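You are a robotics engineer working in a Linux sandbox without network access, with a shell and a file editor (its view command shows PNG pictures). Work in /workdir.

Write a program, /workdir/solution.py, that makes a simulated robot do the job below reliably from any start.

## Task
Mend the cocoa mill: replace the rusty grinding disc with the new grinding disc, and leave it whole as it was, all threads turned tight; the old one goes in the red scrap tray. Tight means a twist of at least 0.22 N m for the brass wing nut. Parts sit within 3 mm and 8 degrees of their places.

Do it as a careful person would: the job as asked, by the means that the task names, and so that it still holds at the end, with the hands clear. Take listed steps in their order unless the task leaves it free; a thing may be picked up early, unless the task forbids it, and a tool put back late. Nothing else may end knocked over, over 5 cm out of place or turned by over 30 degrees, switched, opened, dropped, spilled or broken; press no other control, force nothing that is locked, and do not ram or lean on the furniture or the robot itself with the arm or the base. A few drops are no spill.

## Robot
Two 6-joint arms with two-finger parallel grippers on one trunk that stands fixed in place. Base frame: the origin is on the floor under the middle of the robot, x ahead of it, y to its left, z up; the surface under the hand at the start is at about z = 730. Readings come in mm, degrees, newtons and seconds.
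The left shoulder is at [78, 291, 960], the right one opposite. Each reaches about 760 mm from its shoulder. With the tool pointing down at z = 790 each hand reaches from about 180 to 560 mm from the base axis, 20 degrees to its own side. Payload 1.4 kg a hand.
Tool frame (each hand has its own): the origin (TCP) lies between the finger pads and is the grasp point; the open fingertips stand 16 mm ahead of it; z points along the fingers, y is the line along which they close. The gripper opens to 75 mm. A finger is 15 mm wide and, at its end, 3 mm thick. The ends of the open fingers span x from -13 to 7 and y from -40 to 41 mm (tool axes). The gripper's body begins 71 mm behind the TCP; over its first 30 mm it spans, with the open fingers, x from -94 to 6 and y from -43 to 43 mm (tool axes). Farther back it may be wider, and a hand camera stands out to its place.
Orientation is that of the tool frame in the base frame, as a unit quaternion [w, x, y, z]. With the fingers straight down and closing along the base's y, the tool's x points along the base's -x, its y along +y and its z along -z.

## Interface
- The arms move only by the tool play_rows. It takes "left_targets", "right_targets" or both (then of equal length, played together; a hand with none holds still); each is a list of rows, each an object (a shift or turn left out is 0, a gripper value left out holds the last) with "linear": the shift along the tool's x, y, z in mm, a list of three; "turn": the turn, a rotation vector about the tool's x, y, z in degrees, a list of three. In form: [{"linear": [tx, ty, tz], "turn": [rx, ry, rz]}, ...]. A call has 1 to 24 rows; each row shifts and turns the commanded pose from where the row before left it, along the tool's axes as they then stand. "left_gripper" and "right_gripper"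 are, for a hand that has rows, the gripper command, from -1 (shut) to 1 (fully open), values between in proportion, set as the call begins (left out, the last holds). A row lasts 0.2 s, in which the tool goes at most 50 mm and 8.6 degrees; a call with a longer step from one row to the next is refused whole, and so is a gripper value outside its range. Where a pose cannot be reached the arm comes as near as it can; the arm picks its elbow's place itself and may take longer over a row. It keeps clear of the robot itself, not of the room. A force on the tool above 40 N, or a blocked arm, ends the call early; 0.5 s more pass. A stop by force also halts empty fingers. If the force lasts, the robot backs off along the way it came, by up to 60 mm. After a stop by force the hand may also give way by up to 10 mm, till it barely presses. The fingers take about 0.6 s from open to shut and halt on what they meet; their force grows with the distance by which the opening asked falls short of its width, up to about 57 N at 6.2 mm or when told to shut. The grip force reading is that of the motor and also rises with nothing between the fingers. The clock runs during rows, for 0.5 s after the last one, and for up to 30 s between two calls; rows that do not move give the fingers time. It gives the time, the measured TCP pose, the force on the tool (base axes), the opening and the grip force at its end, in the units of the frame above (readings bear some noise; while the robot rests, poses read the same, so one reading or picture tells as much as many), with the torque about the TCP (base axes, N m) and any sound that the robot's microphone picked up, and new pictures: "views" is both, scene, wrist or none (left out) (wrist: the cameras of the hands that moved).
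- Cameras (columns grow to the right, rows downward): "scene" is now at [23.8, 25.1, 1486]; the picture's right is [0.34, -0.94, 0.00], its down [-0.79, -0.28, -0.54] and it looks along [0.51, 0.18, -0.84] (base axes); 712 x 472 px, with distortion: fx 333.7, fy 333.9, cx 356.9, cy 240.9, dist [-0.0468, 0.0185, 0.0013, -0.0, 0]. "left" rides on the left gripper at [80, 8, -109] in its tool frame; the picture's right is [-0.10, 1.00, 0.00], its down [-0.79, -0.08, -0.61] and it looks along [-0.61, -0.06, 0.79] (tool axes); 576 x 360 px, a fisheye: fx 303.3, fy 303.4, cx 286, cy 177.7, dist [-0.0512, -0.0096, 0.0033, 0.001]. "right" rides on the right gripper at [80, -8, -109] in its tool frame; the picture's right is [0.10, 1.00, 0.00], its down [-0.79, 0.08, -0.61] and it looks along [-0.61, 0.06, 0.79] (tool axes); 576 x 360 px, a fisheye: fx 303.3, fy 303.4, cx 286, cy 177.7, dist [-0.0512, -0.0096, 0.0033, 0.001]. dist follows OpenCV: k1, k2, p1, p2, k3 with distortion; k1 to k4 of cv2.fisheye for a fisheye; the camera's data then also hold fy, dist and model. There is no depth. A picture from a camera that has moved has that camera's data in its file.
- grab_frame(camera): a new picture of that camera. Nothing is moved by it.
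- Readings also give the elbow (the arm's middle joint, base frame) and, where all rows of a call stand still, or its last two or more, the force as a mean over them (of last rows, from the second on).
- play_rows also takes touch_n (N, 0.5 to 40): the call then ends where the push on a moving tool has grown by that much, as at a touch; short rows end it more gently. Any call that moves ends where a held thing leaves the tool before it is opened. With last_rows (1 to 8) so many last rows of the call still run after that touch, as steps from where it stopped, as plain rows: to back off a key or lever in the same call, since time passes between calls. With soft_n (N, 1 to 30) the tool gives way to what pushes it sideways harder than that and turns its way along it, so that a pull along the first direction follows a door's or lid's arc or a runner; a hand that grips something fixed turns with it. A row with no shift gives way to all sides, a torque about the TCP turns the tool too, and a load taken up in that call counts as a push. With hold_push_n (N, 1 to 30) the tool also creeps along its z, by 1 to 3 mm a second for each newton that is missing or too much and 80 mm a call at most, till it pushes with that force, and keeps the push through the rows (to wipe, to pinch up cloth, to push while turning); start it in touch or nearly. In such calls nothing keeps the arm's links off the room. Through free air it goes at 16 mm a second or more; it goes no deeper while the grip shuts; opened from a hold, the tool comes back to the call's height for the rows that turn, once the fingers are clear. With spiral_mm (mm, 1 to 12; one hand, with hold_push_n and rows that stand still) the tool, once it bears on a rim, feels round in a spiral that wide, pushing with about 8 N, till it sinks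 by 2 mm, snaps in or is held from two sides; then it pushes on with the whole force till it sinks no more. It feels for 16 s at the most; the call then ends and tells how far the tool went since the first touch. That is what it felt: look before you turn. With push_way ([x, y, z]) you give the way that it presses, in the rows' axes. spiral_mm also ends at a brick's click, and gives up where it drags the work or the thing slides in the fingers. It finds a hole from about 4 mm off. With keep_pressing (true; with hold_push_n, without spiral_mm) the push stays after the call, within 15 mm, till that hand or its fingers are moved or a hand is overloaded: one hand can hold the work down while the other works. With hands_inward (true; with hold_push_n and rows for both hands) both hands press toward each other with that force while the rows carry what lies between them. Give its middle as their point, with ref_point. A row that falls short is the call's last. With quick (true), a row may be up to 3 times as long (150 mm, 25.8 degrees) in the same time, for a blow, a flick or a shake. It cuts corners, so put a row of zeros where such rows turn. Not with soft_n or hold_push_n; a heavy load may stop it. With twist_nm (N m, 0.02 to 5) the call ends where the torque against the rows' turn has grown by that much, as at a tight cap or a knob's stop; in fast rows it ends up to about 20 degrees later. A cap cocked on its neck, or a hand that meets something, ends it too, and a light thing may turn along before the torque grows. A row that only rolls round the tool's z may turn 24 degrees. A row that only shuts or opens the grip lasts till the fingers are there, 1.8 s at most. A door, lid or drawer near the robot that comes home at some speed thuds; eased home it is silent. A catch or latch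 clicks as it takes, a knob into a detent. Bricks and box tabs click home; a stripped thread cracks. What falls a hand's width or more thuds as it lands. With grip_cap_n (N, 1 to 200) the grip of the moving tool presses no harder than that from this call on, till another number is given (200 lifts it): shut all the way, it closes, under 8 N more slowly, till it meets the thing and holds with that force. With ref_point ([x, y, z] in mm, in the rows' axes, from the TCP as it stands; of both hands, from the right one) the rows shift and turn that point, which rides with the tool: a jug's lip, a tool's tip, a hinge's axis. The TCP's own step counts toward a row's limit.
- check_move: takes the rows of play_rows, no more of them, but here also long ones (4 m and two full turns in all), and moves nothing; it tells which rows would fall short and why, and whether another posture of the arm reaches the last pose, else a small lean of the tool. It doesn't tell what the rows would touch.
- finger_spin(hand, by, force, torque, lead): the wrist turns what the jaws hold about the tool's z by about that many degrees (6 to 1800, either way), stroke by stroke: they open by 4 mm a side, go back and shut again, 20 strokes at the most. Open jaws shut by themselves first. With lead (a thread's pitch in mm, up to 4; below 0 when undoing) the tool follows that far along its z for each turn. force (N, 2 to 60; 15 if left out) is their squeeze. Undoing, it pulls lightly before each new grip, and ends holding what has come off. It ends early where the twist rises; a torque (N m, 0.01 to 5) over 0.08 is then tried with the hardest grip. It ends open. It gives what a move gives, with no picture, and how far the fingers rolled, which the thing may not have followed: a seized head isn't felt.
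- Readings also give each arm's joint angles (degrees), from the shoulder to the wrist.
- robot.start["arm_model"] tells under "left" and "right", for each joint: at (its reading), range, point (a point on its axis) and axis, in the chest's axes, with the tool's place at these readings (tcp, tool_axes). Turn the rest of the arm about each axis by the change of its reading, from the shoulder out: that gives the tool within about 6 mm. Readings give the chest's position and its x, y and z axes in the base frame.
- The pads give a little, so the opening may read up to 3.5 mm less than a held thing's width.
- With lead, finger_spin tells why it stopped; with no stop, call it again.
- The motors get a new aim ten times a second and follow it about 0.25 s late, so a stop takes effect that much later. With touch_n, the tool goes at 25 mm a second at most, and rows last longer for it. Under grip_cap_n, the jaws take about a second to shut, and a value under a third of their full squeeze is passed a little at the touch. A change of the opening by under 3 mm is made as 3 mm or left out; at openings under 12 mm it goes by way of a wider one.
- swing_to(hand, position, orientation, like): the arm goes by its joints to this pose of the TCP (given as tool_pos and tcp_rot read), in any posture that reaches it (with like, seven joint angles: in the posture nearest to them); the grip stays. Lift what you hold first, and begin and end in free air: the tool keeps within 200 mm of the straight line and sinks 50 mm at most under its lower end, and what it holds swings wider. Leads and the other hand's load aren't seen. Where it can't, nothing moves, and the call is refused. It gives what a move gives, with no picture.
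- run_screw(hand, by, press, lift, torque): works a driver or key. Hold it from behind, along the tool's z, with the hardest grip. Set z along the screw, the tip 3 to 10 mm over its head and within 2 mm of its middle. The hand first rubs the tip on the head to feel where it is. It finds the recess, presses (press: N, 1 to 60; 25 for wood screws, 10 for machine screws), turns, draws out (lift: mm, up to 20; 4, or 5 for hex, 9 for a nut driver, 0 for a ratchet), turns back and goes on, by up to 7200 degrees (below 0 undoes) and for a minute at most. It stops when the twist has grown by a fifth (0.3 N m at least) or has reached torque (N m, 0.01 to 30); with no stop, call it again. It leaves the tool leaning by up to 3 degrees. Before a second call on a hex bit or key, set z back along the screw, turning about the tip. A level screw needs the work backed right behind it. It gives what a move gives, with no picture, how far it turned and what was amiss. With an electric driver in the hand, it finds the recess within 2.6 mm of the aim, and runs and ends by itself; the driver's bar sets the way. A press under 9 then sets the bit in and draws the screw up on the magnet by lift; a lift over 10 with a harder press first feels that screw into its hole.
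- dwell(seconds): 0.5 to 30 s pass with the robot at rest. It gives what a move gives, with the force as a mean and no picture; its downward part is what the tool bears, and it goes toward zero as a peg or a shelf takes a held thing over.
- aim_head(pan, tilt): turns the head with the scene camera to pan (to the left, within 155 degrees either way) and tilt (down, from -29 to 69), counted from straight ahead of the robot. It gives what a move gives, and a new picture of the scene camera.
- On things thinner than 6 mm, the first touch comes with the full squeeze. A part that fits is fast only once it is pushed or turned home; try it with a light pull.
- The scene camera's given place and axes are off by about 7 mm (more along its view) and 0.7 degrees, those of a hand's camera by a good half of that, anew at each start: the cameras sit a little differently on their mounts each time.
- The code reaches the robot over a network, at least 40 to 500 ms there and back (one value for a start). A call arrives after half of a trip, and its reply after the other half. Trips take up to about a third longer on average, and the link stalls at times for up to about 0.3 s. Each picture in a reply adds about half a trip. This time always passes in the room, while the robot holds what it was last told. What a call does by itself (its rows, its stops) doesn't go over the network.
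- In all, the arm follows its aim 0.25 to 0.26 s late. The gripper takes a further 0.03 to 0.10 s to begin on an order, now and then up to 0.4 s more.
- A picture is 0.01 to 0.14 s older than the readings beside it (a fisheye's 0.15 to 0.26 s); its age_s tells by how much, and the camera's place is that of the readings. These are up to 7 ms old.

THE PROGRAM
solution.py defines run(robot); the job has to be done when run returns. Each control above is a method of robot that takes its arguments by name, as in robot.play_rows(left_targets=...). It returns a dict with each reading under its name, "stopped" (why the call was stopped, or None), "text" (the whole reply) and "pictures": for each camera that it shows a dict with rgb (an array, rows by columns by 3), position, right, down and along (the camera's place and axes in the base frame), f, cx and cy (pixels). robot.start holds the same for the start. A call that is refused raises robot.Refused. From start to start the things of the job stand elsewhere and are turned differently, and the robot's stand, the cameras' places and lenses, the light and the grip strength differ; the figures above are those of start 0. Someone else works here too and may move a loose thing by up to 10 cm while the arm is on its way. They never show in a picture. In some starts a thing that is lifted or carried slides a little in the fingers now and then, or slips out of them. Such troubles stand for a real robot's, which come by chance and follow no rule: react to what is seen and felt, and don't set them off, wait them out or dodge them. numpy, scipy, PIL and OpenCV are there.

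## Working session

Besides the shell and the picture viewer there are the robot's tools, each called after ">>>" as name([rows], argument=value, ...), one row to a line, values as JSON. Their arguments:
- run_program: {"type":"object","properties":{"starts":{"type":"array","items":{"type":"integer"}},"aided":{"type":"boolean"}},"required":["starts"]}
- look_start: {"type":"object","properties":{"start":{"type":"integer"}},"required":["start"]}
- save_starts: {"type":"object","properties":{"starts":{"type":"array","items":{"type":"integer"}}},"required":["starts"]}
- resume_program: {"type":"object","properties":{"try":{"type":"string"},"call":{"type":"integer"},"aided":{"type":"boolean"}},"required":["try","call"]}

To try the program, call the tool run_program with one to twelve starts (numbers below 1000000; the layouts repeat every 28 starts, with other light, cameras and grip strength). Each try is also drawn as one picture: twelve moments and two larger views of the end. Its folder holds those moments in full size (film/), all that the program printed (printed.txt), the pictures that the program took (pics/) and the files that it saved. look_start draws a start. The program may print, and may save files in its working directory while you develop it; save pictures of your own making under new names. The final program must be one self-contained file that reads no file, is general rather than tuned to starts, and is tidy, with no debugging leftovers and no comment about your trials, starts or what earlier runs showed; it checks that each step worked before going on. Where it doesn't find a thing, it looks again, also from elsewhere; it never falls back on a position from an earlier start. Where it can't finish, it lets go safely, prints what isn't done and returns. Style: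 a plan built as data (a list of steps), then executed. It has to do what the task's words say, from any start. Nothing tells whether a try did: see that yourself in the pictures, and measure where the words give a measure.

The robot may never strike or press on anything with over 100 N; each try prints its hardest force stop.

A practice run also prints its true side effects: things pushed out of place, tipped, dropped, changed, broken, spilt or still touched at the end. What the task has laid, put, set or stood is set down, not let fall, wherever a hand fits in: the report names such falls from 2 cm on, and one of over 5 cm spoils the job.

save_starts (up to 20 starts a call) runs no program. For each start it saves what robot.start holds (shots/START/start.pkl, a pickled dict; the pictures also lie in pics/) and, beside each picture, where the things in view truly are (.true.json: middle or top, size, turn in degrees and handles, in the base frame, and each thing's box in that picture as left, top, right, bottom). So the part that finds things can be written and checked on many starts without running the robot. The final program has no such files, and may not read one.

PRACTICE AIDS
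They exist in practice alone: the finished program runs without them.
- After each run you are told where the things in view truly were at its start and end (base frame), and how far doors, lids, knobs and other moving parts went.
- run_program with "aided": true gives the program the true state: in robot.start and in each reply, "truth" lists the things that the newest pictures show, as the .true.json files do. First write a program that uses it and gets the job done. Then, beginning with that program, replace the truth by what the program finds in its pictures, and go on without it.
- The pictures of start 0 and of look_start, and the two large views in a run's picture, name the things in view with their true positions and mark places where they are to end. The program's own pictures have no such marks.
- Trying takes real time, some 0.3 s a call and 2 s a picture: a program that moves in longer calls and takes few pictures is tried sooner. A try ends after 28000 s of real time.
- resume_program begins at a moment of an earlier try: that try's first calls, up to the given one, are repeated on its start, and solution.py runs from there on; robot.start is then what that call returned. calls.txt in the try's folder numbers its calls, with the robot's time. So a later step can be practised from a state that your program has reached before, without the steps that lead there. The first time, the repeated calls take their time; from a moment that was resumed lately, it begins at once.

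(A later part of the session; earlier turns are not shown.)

```bash
cd /workdir && cat src/i_job.py
```

```text
TWIST = 0.32    # N m beyond the wrist's own friction to which the nuts are turned; the task asks for 0.22


class Hands:
    """Ways of handling the things on the bench."""

    def __init__(self, bench):
        self.bench = bench

    def look(self, arm, thing=None):
        if not self.bench.look(arm, thing):
            if thing:
                thing.lost = True
            raise Trouble(f"the {thing.name if thing else 'mill'} is not to be seen where it was")

    def foot(self, arm):
        """Where the foot of what the hand holds is, in the mill's frame."""
        return (inv(self.bench.mill.pose) @ arm.pose @ arm.holds.in_hand)[:3, 3]

    def settle(self, arm, goal, thing=None, within=1.0, rounds=4, least=0):
        """Look and trim till the hand is at the pose that goal() gives."""
        for done in range(rounds + 1):
            self.look(arm, thing)
            if arm.holds and not arm.hold_seen:
                raise Trouble(f"the {arm.holds.name} is not in the hand as it should be")
            T = goal()
            points = apply(arm.holds.in_hand, arm.holds.holes) if arm.holds else PINCH + [(0, 20, 0), (0, -20, 0)]
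            miss = np.linalg.norm((apply(T, points) - apply(arm.pose, points)) * (1, 1, 0.4), axis=1).max()
            print('   settle', self.bench.robot.n, '%.1f' % miss, arm.pinch - apply(T, PINCH), rotvec(arm.pose[:3, :3] @ T[:3, :3].T)) if VERBOSE else 0  #dev
            if miss > 15:
                raise Trouble("the hand is far from where it should be")
            if (miss < within and done >= least) or done == rounds:
                return
            arm.trim(T)

    def approach(self, arm, thing, yaw, lean):
        """Bring the open fingers round a thing."""
        def at(height):
            return over(thing.grip_pose(yaw, lean), height)

        arm.grip(thing.opening, 2)
        planned = at(0)
        for _ in range(4):
            self.bench.travel(arm, at(45))
            self.look(arm, thing)
            change = inv(planned) @ at(0)
            if np.linalg.norm(change[:3, 3]) > 25 or np.linalg.norm(rotvec(change[:3, :3])) > 20:
                raise Trouble(f"the {thing.name} has been moved")
            if np.linalg.norm((arm.pinch - apply(at(45), PINCH))[:2]) < 15:
                break
        if thing.upturned:
            self.settle(arm, lambda: at(34), thing, within=2.5, rounds=3)
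            for height in (12, 0, 0):
                arm.move(pose(apply(at(height), PINCH) - arm.pinch) @ arm.goal, pace=4, rest=2, free=False)
                self.look(arm, thing)
                print('  rim', self.bench.robot.n, (inv(at(0)) @ arm.pose)[:3, 3], arm.force, thing.pose[:3, 3], slant(thing.pose[:3, 2]))  #dev
            return
        arm.move(at(40), at(14), pace=10)
        self.settle(arm, lambda: at(14), thing, within=4, rounds=1)
        height = 4 * thing.flat
        arm.move(at(height), pace=4, rest=2)
        self.settle(arm, lambda: at(height), thing, within=1.5, rounds=3)
        if thing.flat:
            arm.trim(at(height), 13)
            self.look(arm, thing)
            print('  flat', self.bench.robot.n, arm.pinch - apply(at(0), PINCH), 'tips', apply(arm.pose, FINGERTIP)[:, 2].min() - TABLE_Z, 'nut', apply(thing.pose, thing.points)[:, 2].min() - TABLE_Z)  #dev

    def close_on(self, arm, thing):
        arm.grip(0)
        if abs(arm.width - thing.width) > 4:
            thing.lost = True
            raise Trouble(f"the fingers have missed the {thing.name}")
        arm.holds, thing.in_hand, thing.askew = thing, inv(thing.grasp(arm.pose)), False

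    def let_go(self, arm):
        thing = arm.holds
        T = arm.pose @ thing.in_hand
        thing.pose = pose(thing.pose[:3, 3], (0, 0, heading(T))) if thing.mounted else T
        arm.holds, thing.in_hand, arm.load = None, None, 0.0
        arm.grip(thing.opening)

    def release(self, arm):
        """Let the support take over the weight, open and draw back."""
        arm.load = 0.0
        arm.move(raised(arm.pose, -1), free=False)
        self.let_go(arm)
        arm.move(over(arm.goal, 45), pace=10)

    def lift(self, arm, height):
        """Raise what the hand holds straight up."""
        thing, start = arm.holds, arm.pose
        arm.goal, arm.load, thing.mounted = start, thing.weight, False
        arm.move(raised(start, height), pace=5, rest=2, free=False)
        if arm.miss[2] < -20:
            raise Trouble(f"the {thing.name} does not come away")
        self.bench.look(arm)

    def take(self, thing, places):
        """Pick a thing up in such a way that it can be brought to one of the places; return the arm."""
        bench = self.bench
        bench.chart()
        route = bench.route(thing, places)
        detour = bench.free_places if thing.askew else bench.shared_places
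        way = route or bench.route(thing, detour, any_grasp=True) or bench.route(thing, bench.any_places, any_grasp=True)
        if way is None:
            raise Trouble(f"there is no way to take the {thing.name}")
        arm, yaw, lean = way
        print(' take', self.bench.robot.n, thing.name, arm.side, 'swivel %.0f lean %.0f' % (arm.swivel(thing.grip_pose(yaw, lean)), lean), thing.pose[:3, 3], 'askew %.0f' % slant(thing.pose[:3, 2]) if thing.askew else '')  #dev
        thing.failed.append(thing.grip_pose(yaw, lean))
        self.approach(arm, thing, yaw, lean)
        self.close_on(arm, thing)
        self.lift(arm, 45 if thing.mounted else 25)
        thing.failed.clear()
        if route is None:
            self.lower(arm, self.carry(arm, detour, 35))
            raise Trouble(f"the {thing.name} had to be set down for a better grasp")
        return arm

    def carry(self, arm, places, height):
        """Bring what the hand holds to a height over the first of the places that will do; return that."""
        thing = arm.holds
        place = self.bench.place_for(arm, thing, inv(thing.in_hand), places)
        if place is None:
            raise Trouble(f"there is no place for the {thing.name}")
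        self.bench.travel(arm, raised(place, height) @ inv(thing.in_hand))
        return place

    def press_down(self, arm, farthest, step=4.0, lag=4.5):
        """Go down in steps till the hand stays behind, as it does when something bears it."""
        before = arm.miss[2]
        for _ in range(int(farthest / step)):
            arm.move(raised(arm.goal, -step), pace=3, free=False)
            if arm.miss[2] - before > lag:
                return
        raise Trouble(f"nothing bears the {arm.holds.name}")

    def lower(self, arm, place):
        """Set what the hand holds down on a place, feeling for it, and let go."""
        thing = arm.holds
        self.bench.look(arm)
        arm.move(raised(place, 25) @ inv(thing.in_hand), raised(place, 10) @ inv(thing.in_hand), pace=6, free=False)
        self.press_down(arm, 52)
        print(' lowered', thing.name, (arm.pose @ thing.in_hand)[:3, 3] - place[:3, 3], arm.miss, 'tilt %.0f lean %.0f' % (slant(place[:3, 2]), slant(-arm.pose[:3, 2])))  #dev
        if arm.hold_seen and (arm.pose @ thing.in_hand)[2, 3] > place[2, 3] + 11:
            self.bench.bare[np.linalg.norm(GRID - place[:2, 3], axis=-1) < 40] = False
            raise Trouble(f"something lies where the {thing.name} was to go")
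        self.release(arm)
        thing.pose, thing.slack = level(thing.pose, apply(place, thing.points)[:, 2].min()), 4.0
        if slant(place[:3, 2]) > 10 or thing.upturned or not arm.hold_seen:
            thing.lost = True
            self.bench.hunt(thing)
        else:
            self.look(arm, thing)

    def set_aside(self, arm):
        self.lower(arm, self.carry(arm, self.bench.any_places, 35))

    def slide(self, disc, point):
        """Hook a corner of the shut fingertips into the hole of an upturned disc, and draw it to a point."""
        arm = self.bench.nearest_arm(point)

        def at(height):
            T = hand_at(point, arm.bearing(point), 28)
            return pose(disc.pose[:3, 3] + UP * height - apply(T, FINGERTIP[0])) @ T

        arm.grip(0)
        self.bench.travel(arm, at(45))
        self.look(arm, disc)
        arm.move(at(12), pace=10, rest=2)
        self.settle(arm, lambda: at(5), disc, within=1.5, rounds=3)
        arm.trim(at(5), 16)
        way = (point - disc.pose[:3, 3]) * (1, 1, 0)
        end = arm.pinch + way + 4 * unit(way)
        for _ in range(4):
            arm.move(pose((end - arm.pinch) * (0.7, 0.7, 0)) @ arm.goal, pace=3, free=False)
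        arm.goal = arm.pose
        arm.move(raised(arm.goal, 50), pace=10, free=False)
        arm.grip(FULL_OPENING)
        disc.pose, disc.lost = pose(way) @ disc.pose, True
        self.bench.hunt(disc)

    def offer(self, arm, seat, entry):
        """Line what the hand holds up with its seat, and bring it down over the height at which it enters."""
        thing = arm.holds

        def at(height):
            return raised(seat, TABLE_Z + height - seat[2, 3]) @ inv(thing.in_hand)

        if self.foot(arm)[2] > entry + 30:
            self.look(arm)
            height = max(entry + 15, STUD_TOP - 10)
            arm.move(raised(at(height), arm.pose[2, 3] - at(height)[2, 3]), at(height), pace=6)
        self.look(arm)
        arm.move(at(entry + 12), at(entry + 5), pace=4, rest=2)
        self.settle(arm, lambda: at(entry + 5), within=0.9, rounds=5, least=1)
        arm.trim(at(entry + 5), 13)
        self.look(arm)
        self.report(arm, 'offered', False)  #dev

    def leave(self, arm, seat):
        """Let go of a part that is on its seat, and see that it stays there."""
        thing = arm.holds
        thing.pose, thing.mounted = seat, True
        self.release(arm)
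        self.look(arm, thing)

    def report(self, arm, tag, look=True):  #dev
        if look: self.bench.look(arm)  #dev
        P = inv(self.bench.mill.pose) @ arm.pose @ arm.holds.in_hand  #dev
        print(' ', self.bench.robot.n, tag, P[:3, 3], 'tilt', rotvec(P[:3, :3] @ rot((0, 0, -heading(P))))[:2], 'yaw %.1f' % heading(P), 'F', arm.force, 'Tz %.2f' % arm.torque[2])  #dev

    # Wing nuts

    def stroke_for(self, nut):
        """The arm and the lean with which a nut on its stud is best turned."""
        centre = apply(nut.pose, UP * nut.pinch)

        def merit(arm, lean):
            poses = [hand_at(centre + UP * 8, arm.bearing(centre) + swivel, lean) for swivel in (-90, 0, 90)]
            distance = np.linalg.norm(centre[:2] - arm.chain.base[:2])
            return min(10, *map(arm.room, poses)) - abs(lean - 10) / 10 - distance / 100

        return max(itertools.product(self.bench.arms, (5, 10, 15, 20)), key=lambda option: merit(*option))

    @staticmethod
    def wing_grasp(arm, nut, lean, swivel):
        """The tool's pose across the wing tips with the swivel nearest to the given one."""
        return nut.grip_pose(arm.bearing(nut.pose[:3, 3]) + swivel, lean)

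    @staticmethod
    def sweep(arm, centre, angle, rise=0.0, **options):
        """Turn the hand about the upright through centre."""
        start, n = arm.goal, int(abs(angle) / 30) + 1
        arm.move(*[raised(turned(start, centre, angle * t), rise * t) for t in np.arange(1, n + 1) / n], **options)

    def seize(self, nut):
        """Take a nut on its stud by the wing tips; return the arm and its lean."""
        arm, lean = self.stroke_for(nut)
        for other in self.bench.arms:
            if other is not arm:
                self.bench.rest(other)
        self.approach(arm, nut, heading(self.wing_grasp(arm, nut, lean, 0)), lean)
        self.close_on(arm, nut)
        return arm, lean

    def regrip(self, arm, nut, lean, swivel):
        """Let go of a nut on its stud, turn back and take it again."""
        self.let_go(arm)
        arm.goal = arm.pose
        swivel = arm.swivel(self.wing_grasp(arm, nut, lean, np.sign(swivel) * 10))
        self.sweep(arm, nut.pose[:3, 3], swivel - arm.swivel(arm.goal), 2, turn_pace=15, quick=True, rest=2)
        self.settle(arm, lambda: self.wing_grasp(arm, nut, lean, swivel), nut, within=2, rounds=2)
        self.close_on(arm, nut)
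        arm.goal = self.wing_grasp(arm, nut, lean, swivel)

    def on_thread(self, arm):
        """Try by a light pull whether the thread holds the nut in the hand."""
        arm.goal = arm.pose
        before = arm.pinch[2]  #dev
        arm.move(raised(arm.goal, 18), pace=10, rest=2, free=False)
        rise = arm.pinch[2] - before  #dev
        self.bench.look(arm)
        print('  pull', self.bench.robot.n, 'foot %.1f rise %.1f' % (self.foot(arm)[2], rise))  #dev
        if self.foot(arm)[2] > STUD_TOP + 5:
            return False
        arm.move(raised(arm.goal, -18), pace=10, free=False)
        return True

    def unscrew(self, nut):
        """Turn a nut off its stud and set it aside."""
        self.bench.chart()
        arm, lean = self.seize(nut)
        for _ in range(24):
            self.sweep(arm, nut.pose[:3, 3], max(0, 90 - arm.swivel(arm.goal)), 0.6, free=False)
            if nut.pose[2, 3] - TABLE_Z > STUD_TOP - 3.5 and not self.on_thread(arm):
                self.lift(arm, 20)
                return self.set_aside(arm)
            self.regrip(arm, nut, lean, -90)
        raise Trouble(f"the {nut.name} does not come off")

    @staticmethod
    def twist(arm):
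        """The torque on a nut: the reading less the wrist's own friction, which shows while the nut runs free."""
        return arm.torque[2] - np.median([0.12, *arm.idle_twists])

    def tightening_stroke(self, arm, nut):
        """Turn a nut as far as the wrist goes, in small steps where it resists; say if it is tight."""
        wary_until = arm.swivel(arm.pose) - 2
        while arm.swivel(arm.goal) > -88:
            if self.twist(arm) > 0.08 or arm.swivel(arm.pose) > wary_until:
                self.sweep(arm, nut.pose[:3, 3], -1.5, free=False)
            else:
                angle = min(45, arm.swivel(arm.goal) + 90)
                try:
                    self.sweep(arm, nut.pose[:3, 3], -angle, turn_pace=3.5, free=False, twist_nm=0.15)
                    arm.idle_twists.append(arm.torque[2])
                except Trouble as stop:
                    print('  stop', self.bench.robot.n, '%.2f' % arm.torque[2], str(stop)[:70])  #dev
                    if "torque" not in str(stop):
                        raise
                    wary_until = arm.swivel(arm.pose) - 4
            if nut.width - arm.width > 4:
                raise Trouble(f"the fingers have slipped on the {nut.name}")
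            first = self.twist(arm)
            print('  twist %.2f at %.1f' % (first, arm.swivel(arm.pose))) if first > 0.15 else 0  #dev
            if first > TWIST:
                arm.grip(0, 2)
                if first + self.twist(arm) > 2 * TWIST:
                    print(f"The {nut.name} bears a twist of {(first + self.twist(arm)) / 2:.2f} N m.")
                    return True
        return False

    def screw_on(self, nut):
        arm, lean = self.seize(nut)
        for _ in range(24):
            if self.tightening_stroke(arm, nut):
                self.release(arm)
                return self.look(arm, nut)
            self.regrip(arm, nut, lean, 90)
        raise Trouble(f"the {nut.name} does not get tight")

    def clear(self, arm):
        """After a mishap: set down what the hand still holds, open it and draw back."""
        thing = arm.holds
        if thing:
            arm.grip(0, 3)
            if abs(arm.width - thing.width) > 4:
                self.let_go(arm)
                thing.lost = True
            elif thing.mounted:
                self.release(arm)
            else:
                self.lift(arm, 15)
                self.set_aside(arm)
        if arm.width < 45:
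            arm.grip(60)
        self.bench.rest(arm)

    def abandon(self, arm):
        """Set what the hand holds down on the spot."""
        if arm.holds and not arm.holds.mounted:
            self.press_down(arm, arm.pinch[2] - TABLE_Z + 20)
        if arm.holds:
            self.release(arm)


class Job:
    """The steps of mending the mill. Each takes up from whatever state a mishap has left."""

    def __init__(self, robot):
        self.bench = Bench(robot)
        self.hands = Hands(self.bench)

    def survey(self):
        bench = self.bench
        seats = {bench.old: (0, STONE_TOP), bench.bridge: (0, POST_TOP),
                 bench.nuts[0]: (STUD_Y, BAR_TOP), bench.nuts[1]: (-STUD_Y, BAR_TOP)}
        if bench.mill.pose is None:
            bench.mill.shell = sum((placed(part.solids, pose((0, *seat))) for part, seat in seats.items()), MILL)
            bench.find(bench.mill)
        for part, seat in seats.items():
            part.pose, part.mounted = bench.at(*seat), True
        bench.chart()
        bench.find(bench.tray)
        bench.find(bench.new)

    def take_off_nut(self, number):
        nut = self.bench.nuts[number]
        if nut.mounted:
            self.hands.unscrew(nut)
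        elif self.bench.in_the_way(nut):
            self.hands.set_aside(self.hands.take(nut, self.bench.free_places))

    def take_off_bridge(self):
        if self.bench.in_the_way(self.bench.bridge):
            self.hands.set_aside(self.hands.take(self.bench.bridge, self.bench.free_places))

    def scrap_old_disc(self):
        bench, hands = self.bench, self.hands

        def in_tray(arm, thing, grasp):
            point = bench.tray.pose[:3, 3] + UP * TRAY_FLOOR
            return [[bench.facing(arm, grasp, point, swivel)] for swivel in (0, -30, 30, -60, 60)]

        for _ in range(2):
            if bench.scrapped() and bench.old.upturned and not bench.in_tray(bench.old.pose, 11):
                hands.slide(bench.old, bench.tray.pose[:3, 3])
        if not bench.scrapped():
            arm = hands.take(bench.old, in_tray)
            hands.carry(arm, in_tray, 60)
            hands.look(arm, bench.tray)
            hands.carry(arm, in_tray, 45)
            hands.look(arm, bench.tray)
            hands.lower(arm, hands.carry(arm, in_tray, 40))
        if not bench.scrapped():
            raise Trouble("the rusty disc is not in the tray")

    def fit_new_disc(self):
        """The square hole cannot be seen from above, so the disc is turned on the spindle's tip till it drops."""
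        bench, hands, disc = self.bench, self.hands, self.bench.new
        centre = bench.at(0, STONE_TOP)[:3, 3]

        def on_spindle(arm, thing, grasp):
            return [[bench.facing(arm, grasp, centre, swivel) for swivel in (50, 0, -52)]]

        if bench.seated(disc, STONE_TOP):
            return
        arm = hands.take(disc, on_spindle)
        seat = hands.carry(arm, on_spindle, STUD_TOP + 18 - STONE_TOP)
        for _ in range(7):
            hands.offer(arm, seat, SPINDLE_TOP)
            arm.load = 0.0
            while (hands.foot(arm)[2] > SPINDLE_TOP - 5 and np.linalg.norm(hands.foot(arm)[:2]) < 2.2
                   and arm.swivel(arm.goal) > -50):
                hands.sweep(arm, centre, -4, turn_pace=1.5, free=False)
            hands.report(arm, 'turned')  #dev
            if hands.foot(arm)[2] <= SPINDLE_TOP - 5:
                arm.goal = arm.pose
                hands.press_down(arm, 36, 6, 8)
                hands.look(arm)
                hands.report(arm, 'home', False)  #dev
                if hands.foot(arm)[2] < STONE_TOP + 3:
                    return hands.leave(arm, seat)
            swivel = arm.swivel(arm.pose)
            arm.goal, arm.load = arm.pose, disc.weight
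            arm.move(raised(arm.goal, SPINDLE_TOP + 14 - hands.foot(arm)[2]), pace=5, free=False)
            seat = bench.facing(arm, inv(disc.in_hand), centre, min(swivel + 6, 50) if swivel > -45 else 50)
            hands.sweep(arm, centre, wrap(heading(seat @ inv(disc.in_hand)) - heading(arm.goal)), free=False)
        raise Trouble("the new disc does not go onto the spindle")

    def fit_bridge(self):
        bench, hands, bridge = self.bench, self.hands, self.bench.bridge

        def on_posts(arm, thing, grasp):
            return [[bench.at(0, POST_TOP, yaw)] for yaw in (0, 180)]

        if bench.seated(bridge, POST_TOP):
            return
        arm = hands.take(bridge, on_posts)
        seat = hands.carry(arm, on_posts, STUD_TOP + 25 - POST_TOP)
        for _ in range(6):
            hands.offer(arm, seat, STUD_TOP)
            if hands.foot(arm)[2] < STUD_TOP - 2.5:
                hands.press_down(arm, 56, 7, 10)
                hands.look(arm)
                hands.report(arm, 'home', False)  #dev
                if hands.foot(arm)[2] < POST_TOP + 2.5:
                    return hands.leave(arm, seat)
            arm.goal = arm.pose
            arm.move(raised(arm.goal, STUD_TOP + 14 - hands.foot(arm)[2]), pace=5, free=False)
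        raise Trouble("the bridge does not go onto the studs")

    def start_nut(self, nut, y):
        bench, hands = self.bench, self.hands
        tip = bench.at(y, STUD_TOP)[:3, 3]

        def on_stud(arm, thing, grasp):
            return [[bench.facing(arm, grasp, tip, swivel) for swivel in (90, 0, -90)]]

        arm = hands.take(nut, on_stud)
        seat = hands.carry(arm, on_stud, 32)
        for _ in range(6):
            hands.offer(arm, seat, STUD_TOP)
            if np.linalg.norm(hands.foot(arm)[:2] - (0, y)) < 2.2:
                hands.sweep(arm, tip, -180, turn_pace=5, free=False)
                if hands.on_thread(arm):
                    return hands.leave(arm, raised(seat, -1))
            arm.goal = arm.pose
            arm.move(raised(arm.goal, 14), pace=5, free=False)
            hands.sweep(arm, tip, 90 - arm.swivel(arm.goal), free=False)
        raise Trouble(f"the {nut.name} does not catch the thread")

    def fit_nut(self, number):
        nut = self.bench.nuts[number]
        if not nut.mounted:
            self.start_nut(nut, (STUD_Y, -STUD_Y)[number])
        self.hands.screw_on(nut)
        if not self.bench.seated(nut, BAR_TOP):
            self.hands.unscrew(nut)
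            raise Trouble(f"the {nut.name} got tight above the bridge")

    def stand_clear(self):
        self.bench.review()
        if not self.bench.scrapped():
            self.scrap_old_disc()
            self.bench.head_view()

    def recover(self):
        """Empty the hands, and see anew where the loose things are."""
        for arm in self.bench.arms:
            self.hands.clear(arm)
        if self.bench.mill.pose is not None:
            self.bench.review()
```

```bash
cd /workdir && cat src/h_bench.py
```

```text
def level(T, z):
    """The pose set upright at a height."""
    return pose((*T[:2, 3], z), (0, 0, heading(T)))


def hand_points(opening, margin=0):
    """Points of the fingers, and of the gripper's body, camera and wrist grown by a margin, in the tool's frame."""
    blocks = [((-94, 7), (-47, 47), (-105, -60)), ((45, 100), (-25, 25), (-130, -92)), ((-40, 40), (-40, 40), (-230, -120))]
    points = [solid.edges[::2, :3] for solid in fingers(opening)]
    for block in blocks:
        axes = [np.linspace(low - margin, high + margin, int((high - low) / 12) + 2) for low, high in block]
        points.append(np.stack(np.meshgrid(*axes), -1).reshape(-1, 3))
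    return np.vstack(points)


class Thing:
    """A thing of the job, and where it is believed to be."""

    TILTS = list(itertools.product((0, -20, 20), (0, 45, 90, 125, 180)))

    def __init__(self, name, solids, period, pinch=0.0, width=0.0, weight=0.0, holes=(0,)):
        self.name, self.solids = name, solids
        self.shell = solids     # the solids by whose edges it is recognised
        self.period = period    # the turn after which it looks the same; 0 for a round thing
        self.pinch, self.width, self.weight = pinch, width, weight
        self.points = np.vstack([solid.edges[::2, :3] for solid in solids])
        self.holes = np.array([(0, y, 0) for y in holes])
        self.middle = self.points.mean(0)
        self.size = np.linalg.norm(self.points - self.middle, axis=1).mean()
        self.pose, self.in_hand, self.mounted = None, None, False
        self.lost = False       # it is no longer at its pose
        self.askew = False      # it lies as it fell
        self.upturned = False   # it is a disc that fell on its hub
        self.failed = []        # the tool's poses with which it could not be picked up
        self.slack = 12.0       # by how many millimetres the pose may be off

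    @property
    def opening(self):
        """How wide the fingers are opened to go round it."""
        return self.width + 22

    def yaws(self, step=15):
        return range(0, self.period or 1, step)

    def attitudes(self):
        """The ways in which it may lie after a fall."""
        return [rot((0, 0, yaw)) @ rot((pitch, 0, 0)) @ rot((0, roll, 0))
                for pitch, roll in self.TILTS for yaw in range(0, 360, 12)]

    def plausible(self, view, fits):
        """Those of the fits that nothing else in the view speaks against."""
        return fits

    def fit_askew(self, view, T, scale, among):
        """The best fit near a pose, free to tilt."""
        centred = placed(self.solids, pose(-self.middle))
        fit = view.fit(centred, T @ pose(self.middle), 2.5 * scale, scale * np.array([4, 4, 3 * bool(self.period)]), among)
        fit.pose = fit.pose @ pose(-self.middle)
        return fit

    def resting(self, T, z=TABLE_Z):
        """The pose raised or lowered till the thing touches a height."""
        return raised(T, z - apply(T, self.points)[:, 2].min())

    @property
    def flat(self):
        """Whether it is a tipped nut, whose wings only fingertips that touch the ground can take."""
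        return self.askew and self.solids is NUT and slant(self.pose[:3, 2]) > 60

    def grips(self, bearing):
        """The yaws and leans with which a hand from this bearing might take it, each after its cost."""
        yaws = heading(self.pose) + np.array([0, 180]) if self.period else bearing + np.arange(-90, 91, 30)
        for yaw, lean in itertools.product(yaws, (10, 17, 24, 32, 40, 0, -12) + (-20, -28, -34) * self.askew):
            awkward = max(0, slant(-self.grip_pose(yaw, lean)[:3, 2] @ self.pose[:3, :3]) - 58)
            yield abs(lean - 10) + abs(wrap(yaw - bearing)) / 6 + 3 * awkward, yaw, lean

    def grasp(self, T):
        """The tool's pose in the thing's frame, once the fingers have shut at T."""
        return inv(self.pose) @ T

    def lie(self, T):
        """Take T for the pose in which it lies after a fall."""
        self.pose = T

    def grip_pose(self, yaw, lean):
        """The tool's pose for holding it, with the yaw nearest to the given one."""
        centre = apply(self.pose, UP * self.pinch)
        if self.period:
            yaw += wrap(heading(self.pose) - yaw, 180)
        T = hand_at(centre + UP * max(0, lean - 17) / 12, yaw, lean)
        if not self.askew:
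            return T
        across, axis = T[:3, 1], self.pose[:3, 2]
        if not self.flat:
            line = self.pose[:3, 1] * (self.pose[:3, 1] @ across) if self.period else across - axis * (axis @ across)
            T = pose(centre, bend(across, line)) @ pose(-centre) @ T
        tip = min(apply(T, FINGERTIP), key=lambda corner: corner[2])
        ground = max(TABLE_Z, apply(self.pose, self.points)[:, 2].min()) + 2.5
        return pose((*centre[:2], ground) - tip) @ T if self.flat else raised(T, max(0, ground - tip[2]))

    def footing(self, grasp, clearance):
        """Its pose on the table, as nearly upright as a hand with this grasp and clearance can set it."""
        hand = hand_points(self.opening)
        hand = apply(grasp, hand[hand[:, 2] < -20])
        poses = [self.resting(pose(turn=share * rotvec(bend(-grasp[:3, 2], UP)))) for share in np.linspace(0, 1, 40)]
        return next((T for T in poses if apply(T, hand)[:, 2].min() > TABLE_Z + clearance), poses[-1])


class Disc(Thing):
    """A grinding disc. It is taken by its hub or, when it has fallen on that, from the side by its rim."""

    TILTS = [(0, roll) for roll in (0, 12, 25, 40, 60, 155, 168, 180)]

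    def __init__(self, name, material):
        super().__init__(name, disc_of(material), 0, 18, HUB, 4.0)

    @property
    def opening(self):
        return 36 if self.upturned else super().opening

    def plausible(self, view, fits):
        """The underside is told by the dark hole in its middle; of a circle's two tilts, the flat one is likelier."""
        def shows_hole(fit):
            pixels = view.lens.project(apply(fit.pose, np.vstack([ring(3, 1.5, sides=6), ring(15, 1.5, sides=18)])))
            light = view.photo.sample(view.photo.features, pixels[None])[0, :, 0]
            return fit.score > 0.45 and np.median(light[:6]) < np.percentile(light[6:], 25) - 0.5

        tilts = {fit: slant((inv(view.world) @ fit.pose)[:3, 2]) for fit in fits}
        upturned = [fit for fit in fits if tilts[fit] > 90 and shows_hole(fit)]
        best = max((fit.score for fit in upturned), default=0)
        flat = [fit for fit in upturned if tilts[fit] > 170 and fit.score > best - 0.1]
        return flat or upturned or [fit for fit in fits if tilts[fit] < 90]

    def lie(self, T):
        self.pose, self.upturned = T, T[2, 2] < 0
        self.width = PLATE if self.upturned else HUB

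    def grips(self, bearing):
        if not self.upturned:
            yield from super().grips(bearing)
            return
        for swivel, lean in itertools.product(range(-75, 76, 15), (55, -55, 47, -47)):
            across = self.grip_pose(bearing + swivel, lean)[:3, 1]
            yield abs(swivel) / 3 + 150 * (1 - abs(across @ self.pose[:3, 2])), bearing + swivel, lean

    def grip_pose(self, yaw, lean):
        """For the rim the hand is rolled onto its side; the lean's sign tells onto which."""
        if not self.upturned:
            return super().grip_pose(yaw, lean)
        axis, ahead = self.pose[:3, 2], rot((0, 0, yaw))[:, 0]
        point = apply(self.pose, UP * PLATE / 2) - 33 * unit(ahead - axis * (axis @ ahead)) + 4 * UP
        return hand_at(point, yaw, abs(lean)) @ pose(PINCH, (0, 0, 90 * np.sign(lean))) @ pose(-PINCH)

    def grasp(self, T):
        grasp = super().grasp(T)
        if not self.upturned:
            return grasp
        R = bend(grasp[:3, 1], UP * np.sign(grasp[2, 1])) @ grasp[:3, :3]
        return pose(UP * PLATE / 2 - 37 * R[:, 2] - R @ PINCH, R)


class Bench:
    """The table with the things on it, as the cameras show it."""

    def __init__(self, robot):
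        self.robot = robot
        self.arms = [Arm(robot, "left"), Arm(robot, "right")]
        self.mill = Thing("mill", MILL, 360)
        self.tray = Thing("scrap tray", TRAY, 90)
        self.tray.shell = TRAY_SHELL
        self.old, self.new = Disc("rusty disc", "rust"), Disc("new disc", "steel")
        self.bridge = Thing("bridge", BRIDGE, 180, 39, 23, 3.5, (STUD_Y, -STUD_Y))
        self.nuts = [Thing(name + " wing nut", NUT, 180, 17, 42, 0.3) for name in ("first", "second")]
        self.things = [self.mill, self.tray, self.old, self.new, self.bridge, *self.nuts]
        self.bare = np.zeros(GRID.shape[:2], bool)

    def at(self, y, z, yaw=0.0):
        """A pose in the mill's frame."""
        return self.mill.pose @ pose((0, y, z), (0, 0, yaw))

    def standing(self, *but):
        return [t for t in self.things if t.pose is not None and t.in_hand is None and not t.lost and t not in but]

    @staticmethod
    def seated(part, height):
        return part.mounted and part.pose[2, 3] < TABLE_Z + height + 2.7

    def scrapped(self):
        if self.old.upturned:
            return self.in_tray(self.old.pose, 48)
        return not self.old.askew and self.in_tray(self.old.pose, 22)

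    def in_tray(self, T, within):
        return np.abs((inv(self.tray.pose) @ T)[:2, 3]).max() < within

    def in_the_way(self, part):
        """Whether a part lies on the mill, the tray or the new disc."""
        points = apply(part.pose, part.points)
        return any(self.footprint(apply(thing.pose, thing.points))[cells(points)].any()
                   for thing in (self.mill, self.tray, self.new))

    def nearest_arm(self, point):
        """The arm nearest to a point, with the other one taken out of its way."""
        arm, other = sorted(self.arms, key=lambda each: np.linalg.norm((point - each.chain.base)[:2]))
        self.rest(other)
        return arm

    def rest(self, arm):
        """Take an arm out of the way."""
        side = np.sign(arm.chain.base[1])
        home = hand_at((260, side * 400, 950), side * 20)
        if np.linalg.norm(arm.pinch - apply(home, PINCH)) > 30:
            if self.mill.pose is None:
                arm.move(home)
            else:
                self.travel(arm, home)
            arm.swing(home)

    # Seeing

    def head_view(self, pan=0.0, tilt=56.0):
        for arm in self.arms:
            if not arm.holds:
                self.rest(arm)
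        self.robot.aim_head(pan=pan, tilt=tilt)
        picture = self.robot.grab_frame(camera="scene")["pictures"]["scene"]
        view = View(picture, Lens(picture), inv(camera_pose(picture)), doubt(np.eye(4), (5, 5, 7), 0.7))
        if self.mill.pose is not None:
            self.anchor(view)
        return view

    def chart(self):
        """See where the table is bare."""
        tint, shown = self.head_view().top()
        bare = np.linalg.norm(ndimage.uniform_filter(tint, (3, 3, 1)) - TINT["table"][1:], axis=-1) < 0.13
        self.bare = ndimage.binary_closing(bare & shown)

    def anchor(self, view, *but):
        """Correct a view by the mill, if it shows it."""
        mill = self.mill
        parts = [thing for thing in self.standing(*but) if thing.mounted]
        solids = sum((placed(part.solids, inv(mill.pose) @ part.pose) for part in parts), MILL)
        among = self.standing(mill, *parts)
        fit = view.fit(solids, mill.pose, among=among)
        if fit.score < 0.52 and fit.length > 60:
            start = view.candidates(solids, [mill.pose], 60, count=1)[0][1]
            moved = copy.copy(view)
            moved.world = view.world @ start @ inv(mill.pose)
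            fit = max(fit, moved.fit(solids, mill.pose, among=among), key=lambda f: f.score)
        view.say = '%.2f/%.0f' % (fit.score, fit.length)  #dev
        if fit.score < 0.45 or fit.length < 45:
            return False
        view.accept(fit)
        view.world = fit.pose @ inv(mill.pose)
        return True

    def spot(self, view, thing, near, radius):
        """The best fit of a thing within radius of a point, if there is a good one."""
        solids = thing.shell
        poses = [pose((*near[:2], TABLE_Z), (0, 0, yaw)) for yaw in thing.yaws()]
        fits = [(alike, view.fit(solids, T, (4, 4, 0), (0, 0, 8 * bool(thing.period)), self.standing(thing)))
                for alike, T in view.candidates(solids, poses, radius, self.standing(thing))]
        alike, fit = max(fits, key=lambda item: item[0] + item[1].score)
        print('  spot', thing.name, '%.2f %.2f' % (alike, fit.score), (inv(view.world) @ fit.pose)[:3, 3])  #dev
        return fit if alike > 0.55 and fit.score > 0.45 else None

    def find(self, thing):
        """Find a thing that stands anywhere on the table."""
        for pan, tilt in ((0, 56), (-25, 50), (25, 50), (0, 66)):
            view = self.head_view(pan, tilt)
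            fit = self.spot(view, thing, (420, 0), 600)
            if fit:
                thing.pose, thing.slack, thing.lost = level(inv(view.world) @ fit.pose, TABLE_Z), 5.0, False
                return
        raise Trouble(f"the {thing.name} is not to be seen")

    def hand_view(self, arm):
        picture = self.robot.grab_frame(camera=arm.side)["pictures"][arm.side]
        ways = arm.unsure() * doubt(arm.mount @ pose((-20, 0, -60)), 4, 1.5)
        return View(picture, arm.lens, arm.mount @ inv(arm.pose), ways, [(fingers(arm.width), arm.mount)])

    def review(self):
        """Find again the things that are no longer where they were."""
        view = self.head_view()
        for thing in self.standing(self.mill):
            if not thing.mounted and not thing.askew:
                fit = view.fit(thing.shell, thing.pose, (2, 2, 0), (0, 0, 3 * bool(thing.period)), self.standing(thing))
                print('  review', thing.name, '%.2f' % fit.score)  #dev
                thing.lost = fit.score < 0.45
        if self.tray.lost:
            self.find(self.tray)
        for thing in self.things:
            if thing.lost:
                self.hunt(thing)

    def traces(self, view, thing):
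        return Traces(view, thing, self.standing(), self.bare, self.heights(0))

    def hunt(self, thing):
        """Find a part however it lies: close by, where the head's camera shows traces of it, then from the sides."""
        near, first = thing.pose[:3, 3], (0, 50, -50)[len(thing.failed) % 3]
        for radius, swivel in ((0, first), (200, 0), (200, 75), (200, -75), (600, 0)):
            points = [near] if swivel or not radius else []
            if radius:
                traces = self.traces(self.head_view(), thing)
                points = [traces.points[pixel] for pixel in traces.blobs(near, radius, 2)] + points
            for point in points:
                T = self.inspect(thing, point, swivel, thing.pose)
                if T is not None and np.linalg.norm((T[:3, 3] - point)[:2]) > 45:
                    closer = self.inspect(thing, T[:3, 3], 0, T)
                    T = T if closer is None else closer
                if T is not None:
                    return self.found(thing, T)
        raise Trouble(f"the {thing.name} is not to be seen")

    def inspect(self, thing, point, swivel, guess):
        """The pose of a lost part, if a hand above a point sees it."""
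        view = self.hover(on_table(point[:2]), swivel)
        if view is None:
            return None
        traces = self.traces(view, thing)
        fit = traces.explain(traces.blobs(point, 150, 2), [guess])
        self.robot.note('hunt', thing=thing.name, state=freeze(self), world=view.world, ways=view.ways, hand=view.hand[0][1], point=point, table=traces.table)  #dev
        print('  hunt', self.robot.n, thing.name, point, *['| %.2f %.2f %.0f %.2f %s tilt %.0f' % (*r[:4], r[4][:3, 3], slant(r[4][:3, 2])) for r in traces.table[:1]], bool(fit))  #dev
        return inv(view.world) @ fit.pose if fit else None

    def hover(self, point, swivel):
        """A view of a point on the table from a hand above it, if one gets there."""
        arm = self.nearest_arm(point)
        top, ahead = self.heights(10), unit((point - arm.chain.base) * (1, 1, 0))
        for back, lean in ((0, 0), (20, 10), (50, 20), (90, 30), (-50, -10)):
            T = hand_at(point + 150 * UP - back * ahead, arm.bearing(point) + swivel, lean)
            if self.depth(top, apply(T, hand_points(FULL_OPENING))) < -20 and arm.room(T) > 2 and arm.reaches([T]):
                self.travel(arm, T)
                view = self.hand_view(arm)
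                if self.anchor(view):
                    arm.seen_at(inv(view.world) @ arm.mount)
                return view
        return None

    def found(self, thing, T):
        """Take T for the pose of a lost part: it is still on its seat, stands on the table, or lies askew."""
        upright = slant(T[:3, 2]) < 6
        thing.lost, thing.slack = False, 4.0
        thing.mounted = thing.mounted and upright and np.linalg.norm((T - thing.pose)[:3, 3] * (1, 1, 0.4)) < 4
        thing.askew = not (thing.mounted or upright and T[2, 3] < TABLE_Z + 6 and not self.in_tray(T, 60))
        if thing.mounted:
            thing.pose = pose((*thing.pose[:2, 3], T[2, 3]), (0, 0, heading(T)))
        else:
            thing.lie(T if thing.askew else level(T, TABLE_Z))

    def look(self, arm, thing=None):
        """Correct the hand's pose, and those of what it holds and of a thing; say if the thing or the mill was seen."""
        view = self.hand_view(arm)
        before = arm.pinch; say = ''  #dev
        if arm.holds:
            arm.hold_seen = self.check_hold(arm, view)
            say += ' held %.2f' % self.held_score  #dev
        anchored = self.anchor(view, thing)
        seen = self.sight(view, thing) if thing else anchored
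        say += ' %s %.2f' % (thing.name, self.sight_score) if thing else ''  #dev
        if anchored or seen:
            arm.seen_at(inv(view.world) @ arm.mount)
        if arm.holds:
            arm.holds.pose = arm.pose @ arm.holds.in_hand
        self.robot.note('look', side=arm.side, world=view.world, X=arm.mount, width=arm.width, poses={t.name: t.pose for t in self.things}, held=arm.holds and arm.holds.name, say=view.say + say, jump=arm.pinch - before)  #dev
        return seen

    def sight(self, view, thing):
        """Correct a thing's pose by a view, and the view by the thing."""
        if thing.askew:
            fit = thing.fit_askew(view, thing.pose, 1, self.standing(thing))
            self.sight_score = fit.score  #dev
            if fit.score > 0.4:
                thing.pose = view.accept(fit)
            return fit.score > 0.4
        turn = (0, 0, 10 * bool(thing.period))
        shift = (0.3, 0.3, 1.5) if thing.mounted else (thing.slack, thing.slack, 0)
        fit = view.fit(thing.shell, thing.pose, shift, turn, self.standing(thing))
        if fit.score < 0.45:
            if thing.mounted:
                fits = [view.fit(thing.shell, thing.pose @ pose(turn=(0, 0, yaw)), (0.3, 0.3, 3), turn,
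                                 self.standing(thing)) for yaw in thing.yaws(45)]
            else:
                fits = [self.spot(view, thing, thing.pose[:3, 3], 130) or fit]
            fit = max(fit, *fits, key=lambda f: f.score)
        self.sight_score = fit.score  #dev
        if fit.score < 0.4:
            return False
        if thing.mounted:
            T = inv(view.world) @ fit.pose
            thing.pose = pose((*thing.pose[:2, 3], T[2, 3]), (0, 0, heading(T) if thing.period else 0))
        else:
            thing.pose, thing.slack = level(view.accept(fit), thing.pose[2, 3]), 3.0
            view.world = fit.pose @ inv(thing.pose)
        return True

    def check_hold(self, arm, view):
        """See how a thing sits between the fingers; say if that could be made out."""
        thing, among, fits = arm.holds, view.scene(self.standing()), []
        pinch = arm.mount @ pose(PINCH)
        for scale, swing in ((1, 0), (3, 0), (3, -35), (3, 35), (3, -70), (3, 70)):
            guess = pinch @ pose(turn=(0, swing, 0)) @ pose(-PINCH) @ thing.in_hand
            fit = search(view.photo, thing.solids, guess, scale * doubt(pinch, (1.5, 0.7, 1.5), (1.5, 3, 2)), among)
            fits.append((fit.score - 0.03 * (scale > 1) - 0.05 * bool(swing), fit.pose))
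            if fits[-1][0] > 0.48:
                break
        score, T = max(fits, key=lambda item: item[0])
        self.held_score = score  #dev
        if score > 0.4:
            thing.in_hand = inv(arm.mount) @ T
        view.hand.append((thing.solids, arm.mount @ thing.in_hand))
        return score > 0.4

    # Finding room

    @staticmethod
    def footprint(points):
        hull = cv2.convexHull(np.column_stack(cells(points)[::-1]).astype(np.int32))
        return cv2.fillConvexPoly(np.zeros(GRID.shape[:2], np.uint8), hull, 1) > 0

    def heights(self, margin, *but):
        """The top view of what a hand has to pass over, widened by a margin."""
        covers = []
        for thing in self.things:
            for solid in thing.solids if thing.pose is not None and not thing.lost else []:
                corners = apply(thing.pose, solid.corners)
                covers.append((self.footprint(corners), corners[:, 2].max() if thing in self.standing(*but) else 0))
        known = ndimage.binary_dilation(np.any([cover for cover, _ in covers], 0), iterations=5)
        backdrop = ~np.logical_or.accumulate(self.bare[::-1])[::-1] & (GRID[..., 0] > self.mill.pose[0, 3] + 150)
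        table = ndimage.binary_erosion(self.footprint(GRID[self.bare]), iterations=7)
        clutter = ndimage.binary_opening(~self.bare & ~known & (table | backdrop), np.ones((3, 3)))
        top = TABLE_Z + clutter * np.clip(2.5 * CELL * np.cumsum(backdrop & self.bare.any(0), 0), 22, 270)
        for cover, height in covers:
            top[cover] = np.maximum(top[cover], height)
        top[GRID[..., 0] < 170] = 850
        size = 2 * round(margin / CELL) + 1
        return cv2.dilate(top, cv2.getStructuringElement(cv2.MORPH_ELLIPSE, (size, size)))

    @staticmethod
    def depth(top, points):
        """By how much the points have to rise to be over the heights."""
        return (top[cells(points)] - points[:, 2]).max()

    def travel(self, arm, T):
        """Go to a pose over whatever lies between, no higher than needed."""
        points = hand_points(arm.width)
        if arm.holds:
            points = np.vstack([points, apply(arm.holds.in_hand, arm.holds.points)])
        top, start = self.heights(18), arm.goal
        a, b = apply(start, PINCH), apply(T, PINCH)
        tilt_a, tilt_b = (rot((0, 0, -heading(P))) @ P[:3, :3] for P in (start, T))
        swivels = arm.swivel(start), arm.swivel(T)
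        n = int(max(np.linalg.norm(b - a) / 12, abs(swivels[1] - swivels[0]) / 6)) + 2
        path = []
        for t in np.linspace(0, 1, n):
            point = a + (b - a) * t
            R = (rot((0, 0, arm.bearing(point) + np.interp(t, (0, 1), swivels)))
                 @ rot(rotvec(tilt_b @ tilt_a.T) * t) @ tilt_a)
            R = bend(R[:, 2], unit((1 - t) * start[:3, 2] + t * T[:3, 2])) @ R
            path.append(pose(point - R @ PINCH, R))
        need = ndimage.maximum_filter1d([P[2, 3] + self.depth(top, apply(P, points)) + 25 for P in path], 3)
        need = np.minimum(np.maximum.accumulate(need), np.maximum.accumulate(need[::-1])[::-1])
        arm.move(*[raised(P, max(0, z - P[2, 3])) for P, z in zip(path, need)], T, rest=2)

    def allows(self, arm, thing, poses, top, points):
        """Whether the arm can have the thing at these poses of the tool, and come down on it from above."""
        if any(self.depth(top, apply(T, points)) > -1 for T in (over(poses[0], 45), *poses)):
            return False
        above = raised(poses[0], max(45, TABLE_Z + 115 + thing.pinch - poses[0][2, 3]))
        return all(arm.room(T) > 2 for T in (above, *poses)) and arm.reaches([above, *poses])

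    def grasps(self, thing):
        """The arms, yaws and leans with which a thing can be taken, the handiest first."""
        centre, top, options = apply(thing.pose, UP * thing.pinch), self.heights(4, thing), []
        points, bulk = hand_points(thing.opening - 2), hand_points(thing.opening - 2, 10)
        for arm in self.arms:
            distance = np.linalg.norm(centre[:2] - arm.chain.base[:2])
            for cost, yaw, lean in thing.grips(arm.bearing(centre)):
                T = thing.grip_pose(yaw, lean)
                cramped = np.clip(self.depth(top, apply(T, bulk)) + 1, 0, 10)
                failures = sum(np.linalg.norm(rotvec(T[:3, :3] @ F[:3, :3].T)) < 12 for F in thing.failed)
                options.append((cost + distance / 12 + 5 * cramped + 15 * failures, arm, yaw, lean))
        for _, arm, yaw, lean in sorted(options, key=lambda option: option[0]):
            if self.allows(arm, thing, [thing.grip_pose(yaw, lean)], top, points):
                yield arm, yaw, lean

    @staticmethod
    def facing(arm, grasp, point, swivel):
        """The upright pose at a point for which the hand has this swivel."""
        return pose(point, (0, 0, arm.bearing(point) + swivel - heading(grasp)))

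    def free_places(self, arm, thing, grasp, clearance=8):
        """Poses on the bare table near the mill, the roomiest first."""
        room = ndimage.distance_transform_edt(self.bare & (self.heights(0) <= TABLE_Z)) * CELL
        footing, options = thing.footing(grasp, clearance), []
        wanted = 42 + slant(footing[:3, 2]) / 2
        for xy in GRID[::5, ::5][room[::5, ::5] > 30]:
            distance = np.linalg.norm(xy - self.mill.pose[:2, 3])
            reach = np.linalg.norm(xy - arm.chain.base[:2])
            for swivel in range(-100, 101, 20) if distance < 280 and reach < 600 else ():
                place = self.facing(arm, footing @ grasp, (*xy, 0), swivel) @ footing
                gap = room[cells(apply(place, thing.points[::3]))].min()
                if gap > 18:
                    cost = (distance + 4 * max(0, wanted - gap) + abs(swivel) / 4 + abs(reach - 380) / 3
                            + max(0, 340 - xy[0]) / 2)
                    options.append((cost, place))
        return [[place] for _, place in sorted(options, key=lambda option: option[0])]

    def any_places(self, arm, thing, grasp):
        """Free places, and after them those on which the thing is left more and more tilted."""
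        for clearance in (8, 26, 55):
            yield from self.free_places(arm, thing, grasp, clearance)

    def place_for(self, arm, thing, grasp, places):
        """The first of the places to which the thing can be brought; each is a list of the poses that it goes through."""
        top, options = self.heights(4, thing), list(places(arm, thing, grasp))
        for margin in (10, 0):
            points = hand_points(thing.opening - 2, margin)
            for poses in options:
                if self.allows(arm, thing, [T @ grasp for T in poses], top, points):
                    return poses[0]
        return None

    def route(self, thing, places, any_grasp=False):
        """An arm, yaw and lean with which a thing can be brought to one of the places, if there are any."""
        for arm, yaw, lean in self.grasps(thing):
            grasp = thing.grasp(thing.grip_pose(yaw, lean))
            handy = slant(-grasp[:3, 2]) < 42 and grasp[2, 0] < 0.26
            if (handy or any_grasp) and self.place_for(arm, thing, grasp, places) is not None:
                return arm, yaw, lean
        return None

    def shared_places(self, arm, thing, grasp):
        """Free places, those first that both arms reach with ease."""
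        def reach(poses):
            return max(440, *(np.linalg.norm(poses[0][:2, 3] - each.chain.base[:2]) for each in self.arms))

        return sorted(self.free_places(arm, thing, grasp), key=reach)
```

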